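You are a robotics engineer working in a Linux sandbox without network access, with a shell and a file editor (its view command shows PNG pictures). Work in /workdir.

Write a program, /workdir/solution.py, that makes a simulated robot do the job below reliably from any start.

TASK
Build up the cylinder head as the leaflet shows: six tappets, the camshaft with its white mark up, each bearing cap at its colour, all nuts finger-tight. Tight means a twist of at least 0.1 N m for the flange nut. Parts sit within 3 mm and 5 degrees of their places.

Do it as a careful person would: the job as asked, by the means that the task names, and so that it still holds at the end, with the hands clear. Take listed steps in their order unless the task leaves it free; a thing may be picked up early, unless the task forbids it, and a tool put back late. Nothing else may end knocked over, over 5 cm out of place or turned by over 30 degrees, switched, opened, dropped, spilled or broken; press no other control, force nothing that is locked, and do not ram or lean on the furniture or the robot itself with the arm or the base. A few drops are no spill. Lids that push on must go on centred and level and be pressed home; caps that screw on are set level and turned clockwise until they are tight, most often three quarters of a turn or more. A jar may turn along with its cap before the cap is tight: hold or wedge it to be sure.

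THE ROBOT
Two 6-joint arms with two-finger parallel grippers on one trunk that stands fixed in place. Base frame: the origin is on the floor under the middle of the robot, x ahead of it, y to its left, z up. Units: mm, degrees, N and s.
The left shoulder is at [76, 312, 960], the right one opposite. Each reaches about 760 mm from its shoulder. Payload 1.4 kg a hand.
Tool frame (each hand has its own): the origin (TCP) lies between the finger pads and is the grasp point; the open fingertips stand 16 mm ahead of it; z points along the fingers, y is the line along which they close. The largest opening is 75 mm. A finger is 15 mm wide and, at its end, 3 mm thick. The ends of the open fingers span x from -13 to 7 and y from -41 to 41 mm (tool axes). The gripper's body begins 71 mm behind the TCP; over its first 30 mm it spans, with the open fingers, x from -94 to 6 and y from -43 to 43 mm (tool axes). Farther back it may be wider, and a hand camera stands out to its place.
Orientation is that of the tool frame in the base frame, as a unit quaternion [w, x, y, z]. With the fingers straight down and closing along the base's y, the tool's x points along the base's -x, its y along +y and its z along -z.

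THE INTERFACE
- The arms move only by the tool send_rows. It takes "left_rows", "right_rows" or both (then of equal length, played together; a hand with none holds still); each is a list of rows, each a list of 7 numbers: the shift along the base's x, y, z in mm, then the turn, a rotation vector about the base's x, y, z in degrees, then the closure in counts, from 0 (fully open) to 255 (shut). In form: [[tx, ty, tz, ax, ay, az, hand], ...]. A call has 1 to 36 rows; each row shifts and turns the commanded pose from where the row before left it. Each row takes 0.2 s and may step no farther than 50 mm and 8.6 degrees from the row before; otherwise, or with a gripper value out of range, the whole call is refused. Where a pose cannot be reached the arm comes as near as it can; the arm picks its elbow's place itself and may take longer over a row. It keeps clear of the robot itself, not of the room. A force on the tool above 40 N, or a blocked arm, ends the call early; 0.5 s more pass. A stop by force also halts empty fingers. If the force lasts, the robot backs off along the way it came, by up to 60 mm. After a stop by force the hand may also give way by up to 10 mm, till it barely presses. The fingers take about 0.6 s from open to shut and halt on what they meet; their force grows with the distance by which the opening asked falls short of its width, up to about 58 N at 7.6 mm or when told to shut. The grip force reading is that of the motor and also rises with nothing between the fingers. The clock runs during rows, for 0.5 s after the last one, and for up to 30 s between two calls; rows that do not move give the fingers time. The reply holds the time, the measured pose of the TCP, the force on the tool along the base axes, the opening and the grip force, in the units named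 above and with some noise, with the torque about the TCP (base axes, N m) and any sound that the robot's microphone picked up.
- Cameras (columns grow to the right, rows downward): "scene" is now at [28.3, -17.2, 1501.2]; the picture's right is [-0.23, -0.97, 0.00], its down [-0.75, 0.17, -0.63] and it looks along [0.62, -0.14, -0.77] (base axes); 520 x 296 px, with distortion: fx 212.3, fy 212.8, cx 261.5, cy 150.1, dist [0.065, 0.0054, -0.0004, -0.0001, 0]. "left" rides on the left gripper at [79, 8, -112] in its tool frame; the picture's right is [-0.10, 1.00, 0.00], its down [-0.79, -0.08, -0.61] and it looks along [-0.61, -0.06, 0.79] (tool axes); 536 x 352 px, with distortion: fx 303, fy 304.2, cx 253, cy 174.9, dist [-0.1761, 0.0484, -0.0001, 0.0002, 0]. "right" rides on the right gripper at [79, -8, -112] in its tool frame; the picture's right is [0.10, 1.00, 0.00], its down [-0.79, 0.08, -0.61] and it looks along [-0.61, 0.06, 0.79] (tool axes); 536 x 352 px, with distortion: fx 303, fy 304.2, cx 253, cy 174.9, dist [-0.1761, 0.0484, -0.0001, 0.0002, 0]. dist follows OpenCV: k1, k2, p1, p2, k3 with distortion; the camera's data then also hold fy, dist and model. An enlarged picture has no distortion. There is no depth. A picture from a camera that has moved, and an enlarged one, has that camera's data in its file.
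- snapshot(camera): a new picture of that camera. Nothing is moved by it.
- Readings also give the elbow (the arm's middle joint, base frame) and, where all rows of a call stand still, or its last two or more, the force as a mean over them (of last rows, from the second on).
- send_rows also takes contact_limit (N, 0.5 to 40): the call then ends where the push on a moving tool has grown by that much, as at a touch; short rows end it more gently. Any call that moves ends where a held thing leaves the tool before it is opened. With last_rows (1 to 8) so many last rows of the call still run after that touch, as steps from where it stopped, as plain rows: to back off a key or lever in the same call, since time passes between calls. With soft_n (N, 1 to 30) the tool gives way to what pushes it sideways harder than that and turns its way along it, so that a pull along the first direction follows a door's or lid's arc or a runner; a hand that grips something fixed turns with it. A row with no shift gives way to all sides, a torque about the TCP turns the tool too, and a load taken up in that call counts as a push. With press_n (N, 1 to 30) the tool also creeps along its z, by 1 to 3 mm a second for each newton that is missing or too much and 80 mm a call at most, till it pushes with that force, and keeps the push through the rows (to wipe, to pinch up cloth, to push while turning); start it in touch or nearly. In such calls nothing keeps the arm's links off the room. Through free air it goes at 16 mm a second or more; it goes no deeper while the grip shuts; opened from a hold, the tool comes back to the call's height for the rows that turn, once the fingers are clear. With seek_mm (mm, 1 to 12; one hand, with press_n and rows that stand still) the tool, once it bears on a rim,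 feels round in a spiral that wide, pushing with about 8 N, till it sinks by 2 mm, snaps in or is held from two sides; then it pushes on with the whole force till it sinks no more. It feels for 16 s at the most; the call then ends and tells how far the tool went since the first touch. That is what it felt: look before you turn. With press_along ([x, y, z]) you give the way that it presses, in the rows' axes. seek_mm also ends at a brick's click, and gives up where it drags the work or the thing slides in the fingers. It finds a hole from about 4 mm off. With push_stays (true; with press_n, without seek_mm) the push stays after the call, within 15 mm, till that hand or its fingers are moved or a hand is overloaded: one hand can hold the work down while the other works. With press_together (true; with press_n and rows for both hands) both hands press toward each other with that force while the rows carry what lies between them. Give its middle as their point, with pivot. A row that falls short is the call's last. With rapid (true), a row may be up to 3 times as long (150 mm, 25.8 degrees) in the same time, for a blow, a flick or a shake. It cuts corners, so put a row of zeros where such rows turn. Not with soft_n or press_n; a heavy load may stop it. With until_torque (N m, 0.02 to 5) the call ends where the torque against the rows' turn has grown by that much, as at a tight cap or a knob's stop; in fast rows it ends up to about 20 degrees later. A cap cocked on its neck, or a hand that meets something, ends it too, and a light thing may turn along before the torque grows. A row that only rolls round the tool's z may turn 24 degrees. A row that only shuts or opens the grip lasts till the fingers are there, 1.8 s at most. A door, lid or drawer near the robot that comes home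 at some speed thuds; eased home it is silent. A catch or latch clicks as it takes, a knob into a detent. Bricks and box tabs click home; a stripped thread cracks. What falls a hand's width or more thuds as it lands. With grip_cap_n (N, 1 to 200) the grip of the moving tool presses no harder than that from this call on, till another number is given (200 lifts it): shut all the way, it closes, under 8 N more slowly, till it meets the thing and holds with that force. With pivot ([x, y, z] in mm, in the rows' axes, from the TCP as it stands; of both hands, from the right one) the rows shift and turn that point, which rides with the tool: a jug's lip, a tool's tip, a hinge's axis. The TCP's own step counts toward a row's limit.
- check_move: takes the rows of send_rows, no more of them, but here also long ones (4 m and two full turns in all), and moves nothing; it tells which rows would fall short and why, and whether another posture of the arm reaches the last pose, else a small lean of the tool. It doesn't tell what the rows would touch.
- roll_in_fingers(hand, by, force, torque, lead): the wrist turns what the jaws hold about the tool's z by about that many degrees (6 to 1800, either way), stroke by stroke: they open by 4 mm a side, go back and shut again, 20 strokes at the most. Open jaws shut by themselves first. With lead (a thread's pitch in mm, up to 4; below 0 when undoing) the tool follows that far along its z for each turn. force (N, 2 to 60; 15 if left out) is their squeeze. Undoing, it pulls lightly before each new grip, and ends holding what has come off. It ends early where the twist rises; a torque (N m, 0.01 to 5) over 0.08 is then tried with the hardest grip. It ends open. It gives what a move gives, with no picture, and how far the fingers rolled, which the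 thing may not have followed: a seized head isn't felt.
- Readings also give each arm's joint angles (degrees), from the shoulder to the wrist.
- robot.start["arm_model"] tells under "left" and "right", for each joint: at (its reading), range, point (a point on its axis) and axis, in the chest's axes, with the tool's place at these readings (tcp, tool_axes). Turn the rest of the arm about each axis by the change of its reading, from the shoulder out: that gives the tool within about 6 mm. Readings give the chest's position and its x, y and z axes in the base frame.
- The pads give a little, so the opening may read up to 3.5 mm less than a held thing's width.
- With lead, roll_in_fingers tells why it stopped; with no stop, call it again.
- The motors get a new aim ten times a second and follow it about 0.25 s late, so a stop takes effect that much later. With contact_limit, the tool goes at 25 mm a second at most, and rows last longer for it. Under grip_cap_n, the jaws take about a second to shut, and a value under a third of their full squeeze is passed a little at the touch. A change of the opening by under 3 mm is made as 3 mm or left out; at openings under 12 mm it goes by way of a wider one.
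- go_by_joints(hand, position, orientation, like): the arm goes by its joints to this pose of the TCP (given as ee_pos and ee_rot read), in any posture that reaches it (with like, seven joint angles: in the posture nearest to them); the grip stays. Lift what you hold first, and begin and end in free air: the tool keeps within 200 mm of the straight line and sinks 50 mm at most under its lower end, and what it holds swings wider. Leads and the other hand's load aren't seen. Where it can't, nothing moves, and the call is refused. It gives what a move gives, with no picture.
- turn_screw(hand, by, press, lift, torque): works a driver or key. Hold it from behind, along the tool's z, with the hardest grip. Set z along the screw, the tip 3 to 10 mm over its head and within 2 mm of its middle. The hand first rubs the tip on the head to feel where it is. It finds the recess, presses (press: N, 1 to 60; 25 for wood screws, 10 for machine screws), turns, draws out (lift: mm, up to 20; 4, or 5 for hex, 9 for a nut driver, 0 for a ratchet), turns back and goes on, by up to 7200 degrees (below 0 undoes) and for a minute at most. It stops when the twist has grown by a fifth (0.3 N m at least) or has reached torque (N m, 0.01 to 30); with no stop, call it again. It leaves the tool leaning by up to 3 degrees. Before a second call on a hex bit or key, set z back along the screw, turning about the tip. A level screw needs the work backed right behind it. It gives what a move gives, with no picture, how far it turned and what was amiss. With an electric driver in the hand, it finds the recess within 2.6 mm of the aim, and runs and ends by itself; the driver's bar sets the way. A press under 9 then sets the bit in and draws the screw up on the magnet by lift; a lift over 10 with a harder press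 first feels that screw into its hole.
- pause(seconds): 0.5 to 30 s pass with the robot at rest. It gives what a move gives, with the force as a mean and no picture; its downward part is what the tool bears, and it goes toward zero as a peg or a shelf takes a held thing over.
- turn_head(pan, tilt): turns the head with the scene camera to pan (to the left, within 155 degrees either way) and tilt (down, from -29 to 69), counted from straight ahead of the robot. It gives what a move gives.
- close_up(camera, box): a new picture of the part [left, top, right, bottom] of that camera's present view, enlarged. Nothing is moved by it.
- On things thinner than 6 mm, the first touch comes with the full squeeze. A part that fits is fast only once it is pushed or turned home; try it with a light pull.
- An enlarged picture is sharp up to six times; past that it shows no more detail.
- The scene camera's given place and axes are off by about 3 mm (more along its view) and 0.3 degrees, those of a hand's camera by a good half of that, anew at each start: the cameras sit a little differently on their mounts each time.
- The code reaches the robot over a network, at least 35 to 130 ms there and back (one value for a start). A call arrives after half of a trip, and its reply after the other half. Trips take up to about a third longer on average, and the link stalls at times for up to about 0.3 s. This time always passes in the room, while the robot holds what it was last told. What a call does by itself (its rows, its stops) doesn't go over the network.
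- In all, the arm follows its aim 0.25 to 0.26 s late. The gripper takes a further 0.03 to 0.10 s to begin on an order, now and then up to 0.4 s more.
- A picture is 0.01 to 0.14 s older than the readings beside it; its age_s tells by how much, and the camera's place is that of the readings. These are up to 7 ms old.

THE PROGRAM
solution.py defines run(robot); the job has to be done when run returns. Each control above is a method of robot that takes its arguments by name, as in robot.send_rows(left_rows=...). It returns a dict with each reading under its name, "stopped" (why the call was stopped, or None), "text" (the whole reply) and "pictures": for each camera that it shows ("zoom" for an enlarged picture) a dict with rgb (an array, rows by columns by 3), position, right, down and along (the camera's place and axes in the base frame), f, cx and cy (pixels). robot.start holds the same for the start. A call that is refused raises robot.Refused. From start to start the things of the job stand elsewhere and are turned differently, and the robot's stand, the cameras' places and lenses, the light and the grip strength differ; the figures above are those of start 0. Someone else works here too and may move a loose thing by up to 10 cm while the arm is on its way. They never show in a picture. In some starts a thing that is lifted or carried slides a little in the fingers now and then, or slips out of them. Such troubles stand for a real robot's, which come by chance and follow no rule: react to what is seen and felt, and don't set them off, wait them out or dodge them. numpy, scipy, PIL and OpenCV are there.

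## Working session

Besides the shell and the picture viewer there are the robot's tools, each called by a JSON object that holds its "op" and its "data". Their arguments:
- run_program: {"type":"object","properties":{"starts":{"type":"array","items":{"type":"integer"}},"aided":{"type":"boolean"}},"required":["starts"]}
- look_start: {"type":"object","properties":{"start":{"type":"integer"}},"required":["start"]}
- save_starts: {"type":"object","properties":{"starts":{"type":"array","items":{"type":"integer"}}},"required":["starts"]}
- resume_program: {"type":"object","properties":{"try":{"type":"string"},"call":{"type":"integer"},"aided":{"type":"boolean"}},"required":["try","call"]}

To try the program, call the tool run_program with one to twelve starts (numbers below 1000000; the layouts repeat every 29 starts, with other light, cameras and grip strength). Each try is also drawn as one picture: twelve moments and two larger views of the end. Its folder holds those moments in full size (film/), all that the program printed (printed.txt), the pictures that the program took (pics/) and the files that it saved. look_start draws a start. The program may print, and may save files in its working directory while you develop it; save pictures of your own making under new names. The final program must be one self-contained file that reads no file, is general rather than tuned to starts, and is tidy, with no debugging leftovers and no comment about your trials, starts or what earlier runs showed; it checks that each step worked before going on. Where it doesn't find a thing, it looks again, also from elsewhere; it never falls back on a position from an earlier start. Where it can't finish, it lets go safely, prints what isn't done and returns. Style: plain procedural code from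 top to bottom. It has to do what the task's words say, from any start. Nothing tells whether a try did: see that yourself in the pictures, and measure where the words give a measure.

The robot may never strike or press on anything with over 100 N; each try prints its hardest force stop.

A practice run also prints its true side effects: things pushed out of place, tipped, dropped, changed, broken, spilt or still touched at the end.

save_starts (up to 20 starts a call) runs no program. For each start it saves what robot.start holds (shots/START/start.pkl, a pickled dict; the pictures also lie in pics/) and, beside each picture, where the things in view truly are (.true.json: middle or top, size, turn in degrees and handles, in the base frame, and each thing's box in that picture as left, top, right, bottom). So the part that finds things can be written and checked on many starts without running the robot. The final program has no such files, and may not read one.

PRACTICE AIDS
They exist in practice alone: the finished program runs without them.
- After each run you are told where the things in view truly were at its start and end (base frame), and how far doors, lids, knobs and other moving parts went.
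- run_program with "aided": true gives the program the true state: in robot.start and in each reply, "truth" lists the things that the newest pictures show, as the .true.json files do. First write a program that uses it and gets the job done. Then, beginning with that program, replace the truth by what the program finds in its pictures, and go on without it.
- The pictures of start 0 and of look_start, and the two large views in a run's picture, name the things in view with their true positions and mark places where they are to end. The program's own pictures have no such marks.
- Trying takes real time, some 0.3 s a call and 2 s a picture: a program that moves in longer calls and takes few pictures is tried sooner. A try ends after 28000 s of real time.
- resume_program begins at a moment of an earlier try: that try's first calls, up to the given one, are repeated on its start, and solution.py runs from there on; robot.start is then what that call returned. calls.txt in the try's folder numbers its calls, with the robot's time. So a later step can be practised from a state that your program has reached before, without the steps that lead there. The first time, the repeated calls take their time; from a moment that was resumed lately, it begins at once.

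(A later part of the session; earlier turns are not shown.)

```bash
cd /workdir && cat src/3_see.py src/4_models.py
```

```text
# ---------------------------------------------------------------- pictures

def camera_in_base(picture):
    u, _, v = np.linalg.svd(np.stack([picture['right'], picture['down'], picture['along']], 1))
    T = shift(picture['position'])
    T[:3, :3] = u @ v
    return T


def pixels(view, points):
    """Image places of points given in the camera's frame."""
    return points[..., :2] / np.maximum(points[..., 2:], 1) * view['f'] + view['centre']


def project(view, points):
    return pixels(view, apply(inv(view['pose']), points))


def blot(view, points):
    """Bars the part of a view that the hull of these points covers."""
    hull = cv2.convexHull(np.clip(project(view, points), -9000, 9000).astype(np.int32))
    cv2.fillConvexPoly(view['barred'], hull, 1)


def take(camera, around=None, width=None):
    """An enlarged view, `width` mm wide, round a point; the whole view if none is given."""
    lens = world['lenses'][camera]
    rows, columns = lens['rgb'].shape[:2]
    box = [0, 0, columns, rows]
    if around is not None:
        at = apply(inv(world['scene'] if camera == 'scene' else camera_pose(camera)), around)
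        u, v = at[:2] / at[2] * np.polyval([lens['dist'][1], lens['dist'][0], 1], min(1, (at[:2] ** 2).sum() / at[2] ** 2))
        half = np.clip(width / 2 * lens['f'] / at[2], columns / 12, columns / 2) * np.array([1, rows / columns])
        middle = np.clip((lens['cx'] + lens['f'] * u, lens['cy'] + lens['f'] * v), half, (columns, rows) - half)
        box = [int(round(edge)) for edge in (*(middle - half), *(middle + half))]
    picture = world['robot'].close_up(camera=camera, box=box)['pictures']['zoom']
    rgb = np.asarray(picture['rgb'], np.float32) / 255
    view = dict(camera=camera, f=picture['f'], centre=np.array([picture['cx'], picture['cy']]),
                rgb=rgb, smooth=cv2.GaussianBlur(np.sqrt(rgb), (0, 0), 0.7), barred=np.zeros(rgb.shape[:2], np.uint8))
    if camera == 'scene':
        view['pose'] = world['scene'] = world['base'] @ camera_in_base(picture)
        return view
    view.update(pose=camera_pose(camera), tool=tool_pose(camera), gap=arms[camera]['gap'])
    for side, (a, b) in itertools.product((-1, 1), zip(FINGER, FINGER[1:])):
        blot(view, apply(view['tool'], [(x, side * (view['gap'] / 2 + y), z) for z, back, front, thick in (a, b)
                                        for x in (back - 1, front + 1) for y in (-0.7, thick + 1)]))
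    blot(view, apply(view['tool'], list(itertools.product((-80, 10), (-65, 65), (-54, -100)))))
    return view


# ---------------------------------------------------------------- fitting outlines
# A model is a function that gives, for an eye at some place in the thing's own frame,
# the points of the edges in sight and the direction of the edge at each.

def segment(a, b, n):
    a, b = np.array(a, float), np.array(b, float)
    return np.c_[a + (np.arange(n)[:, None] + 0.7) / (n + 0.4) * (b - a), np.tile((b - a) / np.linalg.norm(b - a), (n, 1))]


def polyline(corners, spacing):
    return np.vstack([segment(a, b, max(1, round(np.linalg.norm(np.subtract(a, b)) / spacing)))
                      for a, b in zip(corners, corners[1:])])


def rectangle(a, b, spacing):
    """The rectangle with these opposite corners, square to an axis."""
    axis = np.flatnonzero(np.not_equal(a, b))[0]
    c, d = list(a), list(b)
    c[axis], d[axis] = b[axis], a[axis]
    return polyline([a, c, b, d, a], spacing)


def arc(centre, radius, n, middle=0, span=360):
    a = np.radians(middle + span * ((np.arange(n) + 0.5) / n - 0.5))
    return np.c_[centre + radius * np.c_[np.cos(a), np.sin(a), 0 * a], -np.sin(a), np.cos(a), 0 * a]


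def bearing(eye, centre=(0, 0)):
    return np.degrees(np.arctan2(eye[1] - centre[1], eye[0] - centre[0]))


def flanks(centre, radius, low, high, eye, n):
    """The two outlines of an upright cylinder."""
    off = np.degrees(np.arccos(min(1, radius / np.hypot(*(eye[:2] - centre)))))
    feet = arc((*centre, 0), radius, 2, bearing(eye, centre), 4 * off)[:, :3]
    return np.vstack([segment(foot + (0, 0, low), foot + (0, 0, high), n) for foot in feet])


def moved(T, edges):
    return np.c_[apply(T, edges[:, :3]), edges[:, 3:] @ T[:3, :3].T]


def in_sight(edges, eye, boxes):
    """Leaves out the points that lie behind boxes, each given by two opposite corners."""
    boxes, points = np.array(boxes, float), edges[:, None, :3]
    ray = eye - points
    ray = np.where(np.abs(ray) < 1e-6, 1e-6, ray) / np.linalg.norm(ray, axis=2, keepdims=True)
    a = (np.minimum(boxes[:, :3], boxes[:, 3:]) + 0.3 - points) / ray
    b = (np.maximum(boxes[:, :3], boxes[:, 3:]) - 0.3 - points) / ray
    enter, leave = np.minimum(a, b).max(2), np.maximum(a, b).min(2)
    return edges[~((leave > np.maximum(enter, 0) + 0.5) & (leave > 2.5)).any(1)]


def past_disc(edges, eye, radius, low, high):
    """Leaves out the points that lie behind a disc round the z axis."""
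    at, ray = edges[:, :3], eye - edges[:, :3] + 1e-6
    enter, leave = np.sort(((low + 0.3, high - 0.3) - at[:, 2:]) / ray[:, 2:], 1).clip(0).T
    nearest = np.clip(-(at * ray)[:, :2].sum(1) / (ray[:, :2] ** 2).sum(1), enter, leave)
    return edges[(leave == 0) | (np.linalg.norm((at + nearest[:, None] * ray)[:, :2], axis=1) > radius - 0.3)]


def outline_in(view, model, T):
    """A model's points that a view shows, with their image places and edge normals."""
    to_camera = inv(view['pose']) @ T
    edges = model(inv(to_camera)[:3, 3])
    seen = moved(to_camera, edges)
    uv = pixels(view, seen[:, :3])
    along = pixels(view, seen[:, :3] + 0.1 * seen[:, 3:]) - uv
    length = np.linalg.norm(along, axis=1)
    size = np.array(view['barred'].shape[::-1])
    ok = (seen[:, 2] > 20) & (uv > 4).all(1) & (uv < size - 5).all(1) & (length * seen[:, 2] > 0.012 * view['f'])
    ok[ok] = view['barred'][uv[ok, 1].astype(int), uv[ok, 0].astype(int)] == 0
    return edges[ok, :3], uv[ok], along[ok, ::-1] * (-1, 1) / length[ok, None]


def sample(image, uv):
    uv = uv.astype(np.float32)
    return cv2.remap(image, uv[..., 0], uv[..., 1], cv2.INTER_LINEAR, borderMode=cv2.BORDER_REPLICATE)


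def edges_near(view, uv, normal, reach_px):
    """The four strongest edges across each point: their offsets and how much each counts."""
    offsets = np.arange(-reach_px - 1, reach_px + 1.01, 0.5)
    across = uv[:, None] + offsets[:, None] * normal[:, None]
    profile = sum(sample(view['smooth'], across + k * normal[:, None, ::-1] * (1, -1)) for k in (-1.5, 0, 1.5)) / 3
    slope = np.linalg.norm(profile[:, 2:] - profile[:, :-2], axis=2)
    a, b, c = slope[:, :-2], slope[:, 1:-1], slope[:, 2:]
    strength = np.where((b >= c) & (b > a) & (b > 0.01), b, 0)
    offsets = offsets[2:-2] + 0.25 * (a - c) / np.minimum(a - 2 * b + c, -1e-9)
    best = np.argsort(-strength, 1)[:, :4]
    strength = np.take_along_axis(strength, best, 1)
    return (np.where(strength > 0, np.take_along_axis(offsets, best, 1), 0),
            strength / (strength + 0.03) * np.sqrt(strength / (strength[:, :1] + 1e-9)))


def fit(views, model, start, doubt, T=None, blurs=(3, 1.7, 1), edge_error=0.0):
    """Draws a model onto the edges in the views, from pose T, held to `start` by `doubt`.

    Returns the pose, its covariance and the share of the outline that lies on edges."""
    T = start if T is None else T
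    prior, information, support = inv(doubt), inv(doubt), 0.0
    for blur in blurs:
        found = []
        for view in views:
            points, uv, normal = outline_in(view, model, T)
            if len(points) > 3:
                offsets, worth = edges_near(view, uv, normal, int(2 * blur + 1.5))
                found.append((view, points, normal, (uv * normal).sum(1)[:, None] + offsets, worth))
        if not found:
            return T, doubt, 0.0
        for _ in range(4):
            information, pull, weights = prior, -prior @ six(inv(start) @ T), []
            for view, points, normal, targets, worth in found:
                to_camera = inv(view['pose']) @ T
                seen = apply(to_camera, points)
                misses = targets - (pixels(view, seen) * normal).sum(1)[:, None]
                votes = worth * np.exp(-0.5 * (misses / blur) ** 2)
                miss, weight = misses[np.arange(len(votes)), votes.argmax(1)], votes.max(1)
                slope = np.c_[normal, -(normal * seen[:, :2]).sum(1) / seen[:, 2]] * view['f'] / seen[:, 2:] @ to_camera[:3, :3]
                J = np.c_[slope, np.radians(np.cross(points, slope))]
                sure = weight / (blur ** 2 + (edge_error * view['f'] / seen[:, 2]) ** 2)
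                information = information + J.T * sure @ J
                pull = pull + J.T @ (sure * miss)
                weights.append(weight)
            T = T @ pose(np.linalg.solve(information, pull))
        support = np.concatenate(weights).mean()
    return T, inv(information), support


def likely_places(view, model, T, within, count):
    """Slides a model's outline over a view by up to `within` mm; the best poses."""
    points, uv, normal = outline_in(view, model, T)
    if len(points) < 8:
        return []
    scale = view['f'] / np.median(apply(inv(view['pose']) @ T, points)[:, 2])
    stride = max(1.5, within * scale / 22)
    soft = cv2.GaussianBlur(view['smooth'], (0, 0), 0.7 * stride)
    grid = np.arange(-within * scale, within * scale + stride, stride)
    slides = np.stack(np.meshgrid(grid, grid), -1).reshape(-1, 2)
    thin = slice(None, None, len(points) // 200 + 1)
    at, across = uv[thin, None] + slides, stride * normal[thin, None]
    slope = np.linalg.norm(sample(soft, at + across) - sample(soft, at - across), axis=2)
    score = (slope / (slope + 0.05)).mean(0).reshape(len(grid), -1)
    peaks = np.flatnonzero(score == cv2.dilate(score, np.ones((3, 3))))
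    peaks = peaks[np.argsort(-score.flat[peaks])[:count]]
    return [shift(view['pose'][:3, :2] @ slides[k] / scale) @ T for k in peaks]


def find(views, model, start, doubt, within, variants=(np.eye(4),), count=3, blurs=(4, 2.5, 1.5, 1)):
    """Like fit, but searches first; `variants` are other attitudes to try."""
    tries = [T for variant in variants for T in likely_places(views[0], model, start @ variant, within, count)]
    fits = [fit(views, model, start, doubt, T, blurs) for T in tries]
    return max(fits, key=lambda result: result[2], default=(start, doubt, 0.0))


def spread(*deviations, about=np.eye(4)):
    """A covariance from deviations along and about the world's axes, for a thing at pose `about`."""
    A = np.kron(np.eye(2), about[:3, :3])
    return A.T @ np.diag(np.array(deviations, float) ** 2) @ A


# ---------------------------------------------------------------- the things' shapes

BEARINGS = {'red': 80, 'yellow': 0, 'blue': -80}
BORES = (100, 60, 20, -20, -60, -100)
STUD_X, STUD_TOP, POST_TOP = 24, 57.25, 25.9
# Sections of a finger: z, back x, front x, thickness.
FINGER = ((15, -5.4, 6, 3), (4, -15.2, 6, 4.1), (-6, -24.1, 6, 5.9), (-14, -31.3, 6, 8.2), (-28, -43.7, 6.5, 13.9),
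          (-50, -62, 8, 22), (-70, -80, 8, 26))


def head_model(eye):
    edges, boxes = [], [(-50, -127, -62, 50, 127, -1.5)]
    for y in BEARINGS.values():
        edges += [rectangle((-52.64, y - 9.05, 4.87), (-46, y + 9.05, 4.87), 3),
                  rectangle((-33.33, y - 6.92, 9.27), (-33.33, y + 6.92, 23.43), 2.5)]
        boxes.append((-15, y - 6, 0, 15, y + 6, 16))
        for s in (-1, 1):
            stud = (s * STUD_X, y)
            edges += [flanks(stud, 3.89, 28, 55, eye, 8),
                      arc((*stud, STUD_TOP), 2.85, 6, bearing(eye, stud) + 180, 160),
                      rectangle((s * 15.2, y - 8.93, POST_TOP), (s * 33, y + 8.93, POST_TOP), 4.3)]
            edges += [segment((s * x, y + side, 2), (s * x, y + side, 25), 4) for x in (15.2, 32.9) for side in (-8.55, 8.55)]
            boxes += [(s * 15, y - 8.8, 0, s * 33, y + 8.8, POST_TOP), (s * STUD_X - 3, y - 3, 0, s * STUD_X + 3, y + 3, 56)]
        port = [arc((0, 9.22 * s, 0), 13, 6, 90 * s, 175) for s in (-1, 1)]
        port += [segment((13 * s, -9.22 * s, 0), (13 * s, 9.22 * s, 0), 5) for s in (-1, 1)]
        port = moved(shift(-55.74, y, -40.1) @ spin(1, 90), np.vstack(port))
        port[:, 0] += 3.45 * ((np.cross(port[:, 3:], (1, 0, 0)) * (eye - port[:, :3])).sum(1) < 0)
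        edges.append(port)
    for y in BORES:
        near, steep = bearing(eye, (0, y)), eye[2] > np.hypot(eye[0], eye[1] - y)
        edges += [arc((0, y, 0), 13.18, 16, near + 180, 180),
                  arc((0, y, 0), 13.18, 12, near, 160) if steep else arc((0, y, 1), 14.2, 10, near, 90)]
    plate = rectangle((-69.74, -159.56, -82.3), (69.74, 159.56, -82.3), 13)
    plate[:, 2] -= 5.7 * ((np.cross(plate[:, 3:], (0, 0, 1)) * (eye - plate[:, :3])).sum(1) > 0)
    for s in (-1, 1):
        edges += [arc((57.9 * s, y, -81.3), 7.81, 10) for y in (-147.8, 147.8)]
        edges += [segment((50.64 * s, y, -60), (50.64 * s, y, -12), 6) for y in (-127.74, 127.74)]
        edges += [segment((-44, 127.9 * s, z), (44, 127.9 * s, z), 10) for z in (0, -62.7)]
        edges.append(rectangle((45.34 * s, -127.9, 4.53), (53.83 * s, 127.9, 4.53), 11))
        boxes.append((45.4 * s, -127.9, -4, 53.7 * s, 127.9, 4.3))
    edges = [in_sight(np.vstack(edges + [plate]), eye, boxes + fitted_boxes())]
    for part in fitted():
        if part['kind'] not in ROUND:
            own = moved(part['pose'], KINDS[part['kind']]['model'](apply(inv(part['pose']), eye)))
            edges.append(in_sight(own[::3], eye, boxes + fitted_boxes(part)))
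    return np.vstack(edges)


def fingers_model(eye):
    """The outline of the wide open fingers, in the tool's frame."""
    lines = (((6.37, 2.83, 14), (7, 8.26, -18), 14), ((7, 11.42, -23), (7, 20.64, -45), 8), ((6.37, 2.83, 14.93), (6.37, 0, 14.93), 3),
             ((6.37, 0, 14.93), (-5, 0, 14.93), 6), ((-7.5, 0.1, 12), (-16.5, -0.05, 1), 8))
    return np.vstack([segment(*((x, s * (OPEN / 2 + y), z) for x, y, z in (a, b)), n) for a, b, n in lines for s in (-1, 1)])


LEAFLET = np.array([(152, 211.5, 263), (0, 211.5, 0), (0, -211.5, 0), (152, -211.5, 263)])


def leaflet_model(eye):
    """The leaning sheet, from the middle of its foot."""
    return polyline([*LEAFLET, LEAFLET[0]], 10)


def tappet_model(eye):
    near = bearing(eye)
    edges = [arc((0, 0, 23.3), 12.95, 12, near, 140), arc((0, 0, 0.8), 12.95, 14, near, 150), flanks((0, 0), 12.95, 2, 12, eye, 6)]
    edges += [arc((0, 0, 24), 12.2, 48, near)] * int(eye[2] > 24) + [arc((0, 0, 0), 12.2, 48, near)] * int(eye[2] < 0)
    return np.vstack(edges + [flanks((0, 0), 12.95, 12, 22, eye, 6)] * int(eye[2] < 16))


def nut_model(eye):
    """A flange nut, its flats square to x."""
    near = bearing(eye)
    edges = [arc((0, 0, 0.28), 8.5, 20, near, 190), arc((0, 0, 1.4), 8.5, 10, near, 120)]
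    if eye[2] > 11:
        edges += [arc((0, 0, 11), 6.22, 24, near), arc((0, 0, 11), 4.34, 24, near)]
    if eye[2] < 0:
        edges += [arc((0, 0, 0.1), 8.4, 18, near + 180, 170), arc((0, 0, 0), 4.34, 24, near)]
    for turn in range(0, 360, 60):
        if abs(wrap(turn + 30 - near)) < 115:
            edges.append(moved(spin(2, turn + 30), segment((7.55, 0, 3), (7.55, 0, 9.5), 4)))
        if abs(wrap(turn - near)) < 75:
            edges += [moved(spin(2, turn), segment((6.5, -3.75, z), (6.5, 3.75, z), 4)) for z in (2.6, 10.7)[:1 + int(eye[2] < 11)]]
    return past_disc(np.vstack(edges), eye, 8.4, 0, 1.4)


def cap_model(eye):
    """A bearing cap, its length along x."""
    level = 0.17 * np.hypot(*eye[:2])
    faces = [18] * int(eye[2] - 18 > level) + [0] * int(eye[2] < -level)
    edges = [rectangle((-14.65, -5.26, 18.2), (14.65, 5.26, 18.2), 1.5)] * (18 in faces)
    for s in (-1, 1):
        edges.append(moved(shift(0, 6 * s, 0) @ spin(0, 90), arc((0, 0, 0), 11.6, 10, 90, 170)))
        for z in faces:
            edges += [arc((STUD_X * s, 0, z), 4.31, 16), segment(((14.9 if z else 11.6) * s, -6, z), ((14.9 if z else 11.6) * s, 6, z), 6)]
        if 18 not in faces and s * eye[1] > abs(eye[0]):
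            edges.append(segment((-14, 6 * s, 18), (14, 6 * s, 18), 14))
        if faces or s * eye[0] > 0:
            edges += [segment((x * s, -7, z), (x * s, 7, z), 10) for x, z in ((32.8, 18), (33.1, 0.2))]
        edges += [segment((17 * s, y, z), (31 * s, y, z), 6) for y in (-9.1, 9.1) for z in (0.2, 18)]
        for x, y in itertools.product((-7, 7), repeat=2):
            sides = flanks((STUD_X * s + x, y), 2.1, 2, 16, eye, 4 if faces else 14)
            edges.append(sides[((sides[:, :2] - (STUD_X * s + x, y)) * (x, y) > -1).all(1)])
    return in_sight(np.vstack(edges), eye, [(-33, -9.3, 0, -15, 9.3, 18), (15, -9.3, 0, 33, 9.3, 18), (-15, -6, 0, 15, 6, 18)])


def camshaft_model(eye):
    """The camshaft along y, white mark up. It is drawn standing on end and then laid down."""
    lying = spin(0, -90)
    eye = apply(inv(lying), eye)
    lobe = np.vstack([arc((0, 0, 0), 14.75, 14, 180, 253), arc((14.6, 0, 0), 6.04, 4, 0, 107),
                      segment((8.8, -11.85, 0), (18.2, -4.85, 0), 4), segment((18.2, 4.85, 0), (8.8, 11.85, 0), 4)])
    tooth = polyline([(23.9, -3.07, 0), (27.4, 0, 0), (23.9, 3.07, 0)], 9)
    teeth = np.vstack([moved(spin(2, 360 / 22 * k - 90), tooth) for k in range(1, 22)])
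    discs = [(moved(spin(2, nose), lobe), 14.75, y - 5.55, y + 5.55) for y, nose in zip(BORES, np.repeat((-90, 150, 30), 2))]
    discs += [(arc((0, 0, 0), r, 20), r, a, b) for r, a, b in ((13, 6.6, 9.4), (13, -9.4, -6.6), (16, 133, 149), (11, -122, 140))]
    discs.append((teeth, 24, 136.2, 142))
    edges = [flanks((0, 0), 11, -122, 133, eye, 60), rectangle((-3.55, -28.3, 135.6), (3.55, -28.3, 142.5), 1.7)]
    edges += [segment((x, -28.3, z), (x, -17, z), 5) for x in (-3.55, 3.55) for z in (135.6, 142.5)]
    for rim, _, low, high in discs:
        front = (np.cross(rim[:, 3:], (0, 0, 1)) * (eye - rim[:, :3])).sum(1) > 0
        edges += [moved(shift(0, 0, z), rim[front | (s * (eye[2] - z) > 0)]) for z, s in ((low, -1), (high, 1))]
    edges = in_sight(np.vstack(edges), eye, [(-3.55, -28.3, 135.6, 3.55, -14, 142.5)])
    for _, radius, low, high in discs:
        edges = past_disc(edges, eye, radius, low, high)
    return moved(lying, edges)


# A solid is an upright block with rounded corners: x, y, half length, half width, radius, bottom, top.
HEAD_SOLIDS = [(0, 0, 54, 128, 0, TABLE, 1), (0, 0, 70, 160, 0, TABLE, -76)] + [
    (49.6 * s, 0, 4.3, 128, 0, 0, 4.6) for s in (-1, 1)] + [
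    (x * s, y, *shape) for y in BEARINGS.values() for s in (-1, 1) for x, *shape in (
        (STUD_X, 0, 0, 3.9, 0, STUD_TOP), (STUD_X, 8.9, 8.9, 0, 0, POST_TOP), (12, 3, 6, 0, 0, POST_TOP), (4.5, 4.5, 6, 0, 0, 18))]
LEAFLET_SOLIDS = [(100 + 0.29 * z, 0, 100 - 0.29 * z, 213, 0, 0, z + 22) for z in range(0, 263, 22)]
CRADLE_SOLIDS = [(0, 0, 22, 100, 0, 0, 9), (0, 80, 22, 6, 0, 0, 34), (0, -80, 22, 6, 0, 0, 34)]
ROBOT_SOLIDS = [(0, 0, 172, 500, 0, 0, 860), (60, 300, 0, 0, 60, 0, 1000), (60, -300, 0, 0, 60, 0, 1000)]
# askew: doubt about a found part's turn; width: where it is gripped; opening, squeeze: of the fingers, to take it;
# mouth, seat: its height as it starts into its place, and in it; hover: how far over the mouth it is lined up;
# slack: how well, along and about each axis; sway: how hard it is worked in along x and y.
KINDS = {
    'camshaft': dict(model=camshaft_model, askew=2, width=22, opening=56, squeeze=200, kg=0.8,
                     mouth=33, seat=26, hover=8, slack=(1.5, 0.6, 4, 0.8, 1.5, 1), sway=(0.7, 3.3),
                     solids=[(0, 6, 9, 128, 0, -11, 11), (0, 141, 16, 8, 0, -16, 16)]
                     + [(0, 139, a, 3.5, 0, -b, b) for a, b in ((27.5, 14), (23.5, 23.5), (14, 28.5))]
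                     + [(0, y, 12, 1.5, 0, -13, 13) for y in (-8, 8)]
                     + [(x, y, 15, 5.6, 0, -16, top) for y, x, top in zip(BORES, (0, 0, -2, -2, 2, 2), (21, 21, 15, 15, 15, 15))]),
    'cap': dict(model=cap_model, askew=6, width=12, opening=40, squeeze=40, kg=0.04,
                mouth=STUD_TOP, seat=26.3, hover=5, slack=(0.6, 0.6, 3, 2.5, 2.5, 1.2), sway=(1, 1),
                solids=[(0, 0, 15, 6, 0, 0, 18), (24, 0, 9, 9, 0, 0, 18), (-24, 0, 9, 9, 0, 0, 18)]),
    'tappet': dict(model=tappet_model, askew=0, width=26, opening=48, squeeze=40, kg=0.05,
                   mouth=0, seat=-11.6, hover=5, slack=(0.6, 0.6, 3, 2.5, 2.5, 15), sway=(1, 1),
                   solids=[(0, 0, 0, 0, 13, 0, 24)]),
    'nut': dict(model=nut_model, askew=20, width=13, opening=34, squeeze=40, kg=0.01,
                mouth=STUD_TOP, seat=44.1, hover=5, slack=(0.6, 0.6, 3, 2.5, 2.5, 15), sway=(1, 1),
                solids=[(0, 0, 0, 0, 7, 0, 11), (0, 0, 0, 0, 8.5, 0, 3)]),
}
ROUND = ('tappet', 'nut')


def kind_of(name):
    return name.split()[-1]


def turns_of(kind):
    askew = KINDS[kind]['askew']
    return [spin(2, turn) for turn in ((0, -askew, askew) if askew else (0,))]


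def middle(kind, T):
    return apply(T, (0, 20, 0) if kind == 'camshaft' else (0, 0, KINDS[kind]['solids'][0][6] / 2))


def fitted():
    return [part for part in world['parts'] if part['state'] == 'fitted']


def fitted_boxes(without=None):
    """Boxes round the parts that already sit on the head."""
    return [(*(part['pose'][:3, 3] + (x - a - r, y - b - r, bottom)), *(part['pose'][:3, 3] + (x + a + r, y + b + r, top)))
            for part in fitted() if part is not without for x, y, a, b, r, bottom, top in KINDS[part['kind']]['solids']]


def hulls(kind, margin=0.0):
    """For each solid of a part, points on its outline."""
    return [np.vstack([arc((x + i * a, y + j * b, z), r + margin, 12 if r else 4)[:, :3]
                       for i in (-1, 1) for j in (-1, 1) for z in (bottom - margin, top + margin)])
            for x, y, a, b, r, bottom, top in KINDS[kind]['solids']]


def hull(kind):
    return np.vstack(hulls(kind))


def rests(kind):
    """The ways in which a small part may lie on a level face, its middle over the origin."""
    ways = []
    for tipped in (0, 101 if kind == 'nut' else 90, 180):
        T = spin(0, tipped) @ shift(-middle(kind, np.eye(4)))
        turns = range(0, 360, 15) if tipped % 180 else {'tappet': (0,), 'nut': (0, 20, 40), 'cap': range(0, 180, 12)}[kind]
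        ways += [shift(0, 0, -apply(T, hull(kind))[:, 2].min()) @ spin(2, turn) @ T for turn in turns]
    return ways


def bulk(part):
    """A part's pose and solids; a block round it if it is not upright."""
    if lean(part['pose']) < 12:
        return part['pose'], KINDS[part['kind']]['solids']
    points = apply(part['pose'], hull(part['kind']))
    (x, y), (length, width), turn = cv2.minAreaRect(points[:, :2].astype(np.float32))
    return shift(x, y, 0) @ spin(2, turn), [(0, 0, length / 2, width / 2, 0, points[:, 2].min(), points[:, 2].max())]
```

```bash
cd /workdir && cat src/5_survey.py src/5b_parts.py
```

```text
# ---------------------------------------------------------------- finding the things

def paint(rgb, colour):
    """How plainly pixels show a mark's colour, from 0 to 1."""
    r, g, b = np.moveaxis(np.log(rgb + 0.03), -1, 0)
    lead = {'red': r - g - 0.35, 'yellow': np.minimum(g - b - 0.5, 0.8 - r + g), 'blue': b - r - 0.15}[colour]
    return np.clip(lead / 0.4, 0, 1)


def head_guesses(view):
    """Poses at which the head's six colour marks would match the view."""
    grid = np.stack(np.meshgrid(np.arange(330, 800, 2.5), np.arange(-330, 330, 2.5), [826.0], indexing='ij'), -1)[:, :, 0]
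    guesses = []
    for yaw in (0, -5, 5, -10, 10):
        score = np.mean([np.sqrt(paint(sample(view['rgb'], project(view, grid + apply(spin(2, yaw), (x, y, z)))), colour))
                         for colour, y in BEARINGS.items() for x, z in ((-33.3, 16.2), (-49.2, 4.7))], 0)
        score = cv2.GaussianBlur(score, (0, 0), 1.5)
        guesses.append((score.max(), shift(grid.reshape(-1, 3)[score.argmax()]) @ spin(2, yaw)))
    return [T for score, T in sorted(guesses, key=lambda guess: -guess[0])[:2]]


def wake(robot):
    world.update(robot=robot, base=np.eye(4), lenses=dict(robot.start['pictures']), parts=[], fixtures={}, misses=[])
    for hand, arm in arms.items():
        arm.update(errors=ERROR_MEAN.copy(), doubt=np.diag(ERROR_SPREAD ** 2), part=None, load=0.0, load_at=np.zeros(3), asked=OPEN,
                   lead=np.array([-LEAD, LEAD]), kick=np.array([KICK, KICK]),
                   mount=inv(read_pose(robot.start, hand)) @ camera_in_base(robot.start['pictures'][hand]))
    note(robot.start)
    for arm in arms.values():
        arm['aim'] = arm['q']


def parked(hand):
    return inverse(hand, shift(230, 500 * HANDS[hand], 1020) @ reach(0, 0))


def find_head():
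    """Finds the head with the scene camera and makes its frame the world's."""
    for pan, tilt in ((0, 57), (10, 52), (-10, 52), (0, 62)):
        note(world['robot'].turn_head(pan=pan, tilt=tilt))
        take('scene')
        for guess in head_guesses(take('scene', (540, 0, 830), 900)):
            T, _, support = find([take('scene', guess[:3, 3] - (0, 0, 20), 400)], head_model, guess, spread(10, 10, 6, 0.3, 0.3, 4), 12)
            if support > 0.45:
                world.update(base=inv(T), scene=inv(T) @ world['scene'], fixtures={'robot': (inv(T), ROBOT_SOLIDS)})
                return
    raise Trouble('the cylinder head is not in sight')


def find_fingers(hand):
    """Sets the hand camera's mount by where the open fingers show in its picture."""
    view = take(hand, apply(tool_pose(hand), (5, 0, 5)), 130)
    view['barred'][:] = 0
    T, _, support = find([view], fingers_model, view['tool'], spread(2.5, 2.5, 2.5, 0.1, 0.1, 0.1), 6)
    if support > 0.5:
        arms[hand]['mount'] = inv(T) @ view['tool'] @ arms[hand]['mount']
    return support > 0.5


def sight_head(hand, views, within=0):
    """Refines an arm's errors from views of the head, all taken where the arm now stands."""
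    arm = arms[hand]
    camera = camera_pose(hand)
    J = np.array([six(camera @ inv(camera_pose(hand, arm['errors'] + d))) for d in 0.01 * np.eye(30)]).T / 0.01
    doubt = J @ arm['doubt'] @ J.T
    if within:
        rolls = [camera @ spin(2, a) @ inv(camera) for a in ((0, -3, 3, -6, 6) if within > 20 else (0,))]
        T, left, support = find(views, head_model, np.eye(4), doubt, within, rolls)
    else:
        T, left, support = fit(views, head_model, np.eye(4), doubt, blurs=(5, 3, 1.7, 1), edge_error=0.6)
    if support < 0.4:
        return support
    gain, truly = arm['doubt'] @ J.T @ inv(doubt), inv(T) @ camera
    for _ in range(3):
        arm['errors'] = arm['errors'] + gain @ six(camera_pose(hand) @ inv(truly))
    arm['doubt'] = arm['doubt'] - gain @ (doubt - left) @ gain.T
    for view in views:
        view.update(pose=camera_pose(hand), tool=tool_pose(hand))
    return support


def corners(solid, margin=0):
    x, y, a, b, r, bottom, top = solid
    return list(itertools.product((x - a - r - margin, x + a + r + margin), (y - b - r - margin, y + b + r + margin), (bottom, top + margin)))


def grid_of(xs, ys, z):
    return np.stack(np.meshgrid(xs, ys, [z], indexing='ij'), -1)[:, :, 0]


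def bar(view, T, solids):
    for solid in solids:
        blot(view, apply(T, corners(solid, 2.5)))


def bar_known(view):
    """Bars all that is known to stand on the table."""
    bar(view, np.eye(4), HEAD_SOLIDS)
    for name in {'leaflet', 'cradle'} & set(world['fixtures']):
        bar(view, *world['fixtures'][name])
    for part in world['parts']:
        bar(view, part['pose'], KINDS[part['kind']]['solids'])
    return view


def find_leaflet():
    """Finds the leaflet by the pale border of its sheet."""
    view = take('scene', (220, 0, 20), 1000)
    bar(view, np.eye(4), HEAD_SOLIDS)
    white, grid = view['rgb'].min(2), grid_of(np.arange(90, 330, 3), np.arange(-300, 300, 3), TABLE)
    up = (LEAFLET[0] - LEAFLET[1]) / 304
    pairs = [((0, y, 0) + 5 * up, (-9, y, 0)) for y in range(-200, 201, 25)]
    pairs += [(k * up + (0, 204 * s, 0), k * up + (0, 220 * s, 0)) for k in range(10, 280, 30) for s in (-1, 1)]
    guesses = []
    for yaw in range(-24, 25, 3):
        inside, outside = (np.array([sample(white, project(view, grid + apply(spin(2, yaw), point))) for point in side]) for side in zip(*pairs))
        score = np.clip(inside - outside, -0.1, 0.15).mean(0)
        guesses.append((score.max(), shift(grid.reshape(-1, 3)[score.argmax()]) @ spin(2, yaw)))
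    T, _, support = fit([view], leaflet_model, max(guesses, key=lambda guess: guess[0])[1], spread(9, 9, 1, 0.3, 0.3, 3), blurs=(8, 5, 3, 2))
    if support > 0.4:
        world['fixtures']['leaflet'] = (T, LEAFLET_SOLIDS)


FRONT_EDGE = -282
TABLE_GRID = grid_of(np.arange(FRONT_EDGE, 340, 1.5), np.arange(-580, 580, 1.5), TABLE + 10)


def table_map(view):
    """A view of the table as from above: the log of its colours over those of the wood round about."""
    uv = project(view, TABLE_GRID)
    inside = (uv > 1).all(2) & (uv < np.array(view['barred'].shape[::-1]) - 2).all(2)
    inside &= (apply(inv(view['pose']), TABLE_GRID)[..., 2] > 60) & (sample(view['barred'], uv) == 0)
    colours = sample(view['rgb'], uv)
    colours[~inside] = np.median(colours[inside], 0) if inside.any() else 0
    wood = cv2.medianBlur((colours * 255).astype(np.uint8), 61) / np.float32(255)
    return np.log((colours + 0.03) / (wood + 0.03)) * inside[..., None]


def peaks(score, least, apart):
    """Places on the table grid where a score is highest round about."""
    tops = (score == cv2.dilate(score, np.ones((apart, apart)))) & (score > least)
    return sorted(zip(score[tops], TABLE_GRID[tops]), key=lambda peak: -peak[0])[:12]


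def standing(view, point, height):
    """Where a thing stands whose point at this height shows at a point of the table grid."""
    eye = view['pose'][:3, 3]
    return shift(eye + (point - eye) * (TABLE + height - eye[2]) / (point[2] - eye[2]) - (0, 0, height))


def hints(view):
    """Guesses at parts, by colour: the score, the name, and poses to try."""
    r, g, b = np.moveaxis(table_map(view), -1, 0)
    steel = np.clip((b - r) / 0.25, 0, 1)
    brass = np.clip(np.maximum(g - b - 0.1, -(r + g) / 2 - 0.5) / 0.4, 0, 1) * (b - r < 0.3)
    blurred = lambda image, mm: cv2.GaussianBlur(image, (0, 0), mm / 1.5)
    found = [(score, 'tappet', [standing(view, at, 15)]) for score, at in peaks(blurred(steel, 7), 0.25, 15)]
    found += [(score, 'nut', [standing(view, at, 6) @ spin(2, turn) for turn in (0, 20, 40)]) for score, at in peaks(blurred(brass, 4), 0.2, 11)]
    marks = {'red': np.minimum(r - g - 0.4, r - b - 0.2), 'yellow': np.minimum(g - b - 0.5, g + 0.1), 'blue': b - r - 0.9}
    for colour, lead in marks.items():
        for score, at in peaks(blurred(np.clip(lead / 0.3, 0, 1), 4), 0.3, 31):
            found.append((score, colour + ' cap', [standing(view, at, 18) @ spin(2, turn) for turn in range(0, 180, 12)]))
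    shaft = np.zeros((165, 165), np.float32)
    shaft[76:89] = 1 / (13 * 165)
    shaft[62:68] = shaft[97:103] = -0.5 / (12 * 165)
    small = cv2.resize(steel, None, fx=1 / 3, fy=1 / 3, interpolation=cv2.INTER_AREA)
    best = (0,)
    for turn in range(0, 180, 4):
        kernel = cv2.resize(cv2.warpAffine(shaft, cv2.getRotationMatrix2D((82, 82), turn, 1), shaft.shape), (55, 55), interpolation=cv2.INTER_AREA)
        score = cv2.filter2D(small, -1, 9 * kernel, borderType=cv2.BORDER_CONSTANT)
        i, j = np.unravel_index(score.argmax(), score.shape)
        best = max(best, (score.max(), turn, 3 * i, 3 * j))
    if best[0] > 0.3:
        T = standing(view, TABLE_GRID[best[2] + 1, best[3] + 1], 38) @ shift(0, 0, 35)
        found.append((best[0], 'camshaft', [T @ spin(2, best[1] + end) @ shift(0, -14, 0) for end in (0, 180)]))
    return found


def misses_at(T):
    """How often a hand has failed to find or to grip a part there."""
    return sum(np.linalg.norm(T[:2, 3] - miss) < 12 for miss in world['misses'])


def recognise(views):
    """Adds the parts that the views show on the table, large ones first, none within another."""
    guesses = [(*hint, view) for view in views for hint in hints(bar_known(view))]
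    for _, name, tries, view in sorted(guesses, key=lambda guess: (list(KINDS).index(kind_of(guess[1])), -guess[0])):
        kind = kind_of(name)
        if sample(view['barred'], project(view, middle(kind, tries[0]))[None, None]).any():
            continue
        if kind not in ROUND and any(part['name'] == name for part in world['parts']):
            continue
        model, within = KINDS[kind]['model'], 25 if kind == 'camshaft' else 5
        fits = [fit([view], model, T, spread(within, within, 0.5, 0.3, 0.3, KINDS[kind]['askew'] or 0.01), likely)
                for T in tries for likely in likely_places(view, model, T, within, 2)]
        T, _, support = max(fits, key=lambda result: result[2], default=(None, None, 0))
        if support > 0.42 and T[0, 3] > FRONT_EDGE + 8 and misses_at(T) < 3 and clearance(T[None, None, :3, 3], obstacles())[0] > 6:
            world['parts'].append(dict(name=name, kind=kind, pose=T, state='loose'))
            if kind == 'camshaft':
                world['fixtures']['cradle'] = (shift(*T[:2, 3], TABLE) @ spin(2, heading(T)), CRADLE_SOLIDS)
            for other in views:
                bar_known(other)


def survey():
    """Looks over the table with the scene camera and lists the loose parts anew."""
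    world['parts'] = fitted()
    if not any(part['kind'] == 'camshaft' for part in world['parts']):
        world['fixtures'].pop('cradle', None)
    find_leaflet()
    recognise([take('scene', (x, y, TABLE), 600) for x in (-140, 160) for y in (-300, 0, 300)])


def view_of_head():
    return take('scene', (0, 10, 10), 340)


def newly_at(name, place, before, after):
    """The part that has come to a place on the head between two views, if there is one."""
    kind = kind_of(name)
    model, seat, mouth = (KINDS[kind][key] for key in ('model', 'seat', 'mouth'))
    doubt = spread(1, 2, 2, 1, 5, 1) if kind == 'camshaft' else spread(0.5, 0.5, 2, 2, 4, 20 if kind == 'nut' else 1)
    fits = [fit([after], model, shift(*place, z) @ turn, doubt) for z in np.arange(seat, mouth + 3, 2)
            for turn in (turns_of(kind) if kind == 'nut' else [np.eye(4)])]
    gains = [support - fit([before], model, T, 1e-6 * np.eye(6), blurs=(1,))[2] for T, _, support in fits]
    if max(gains) > 0.12:
        return dict(name=name, kind=kind, pose=fits[np.argmax(gains)][0], state='loose', place=place)
```

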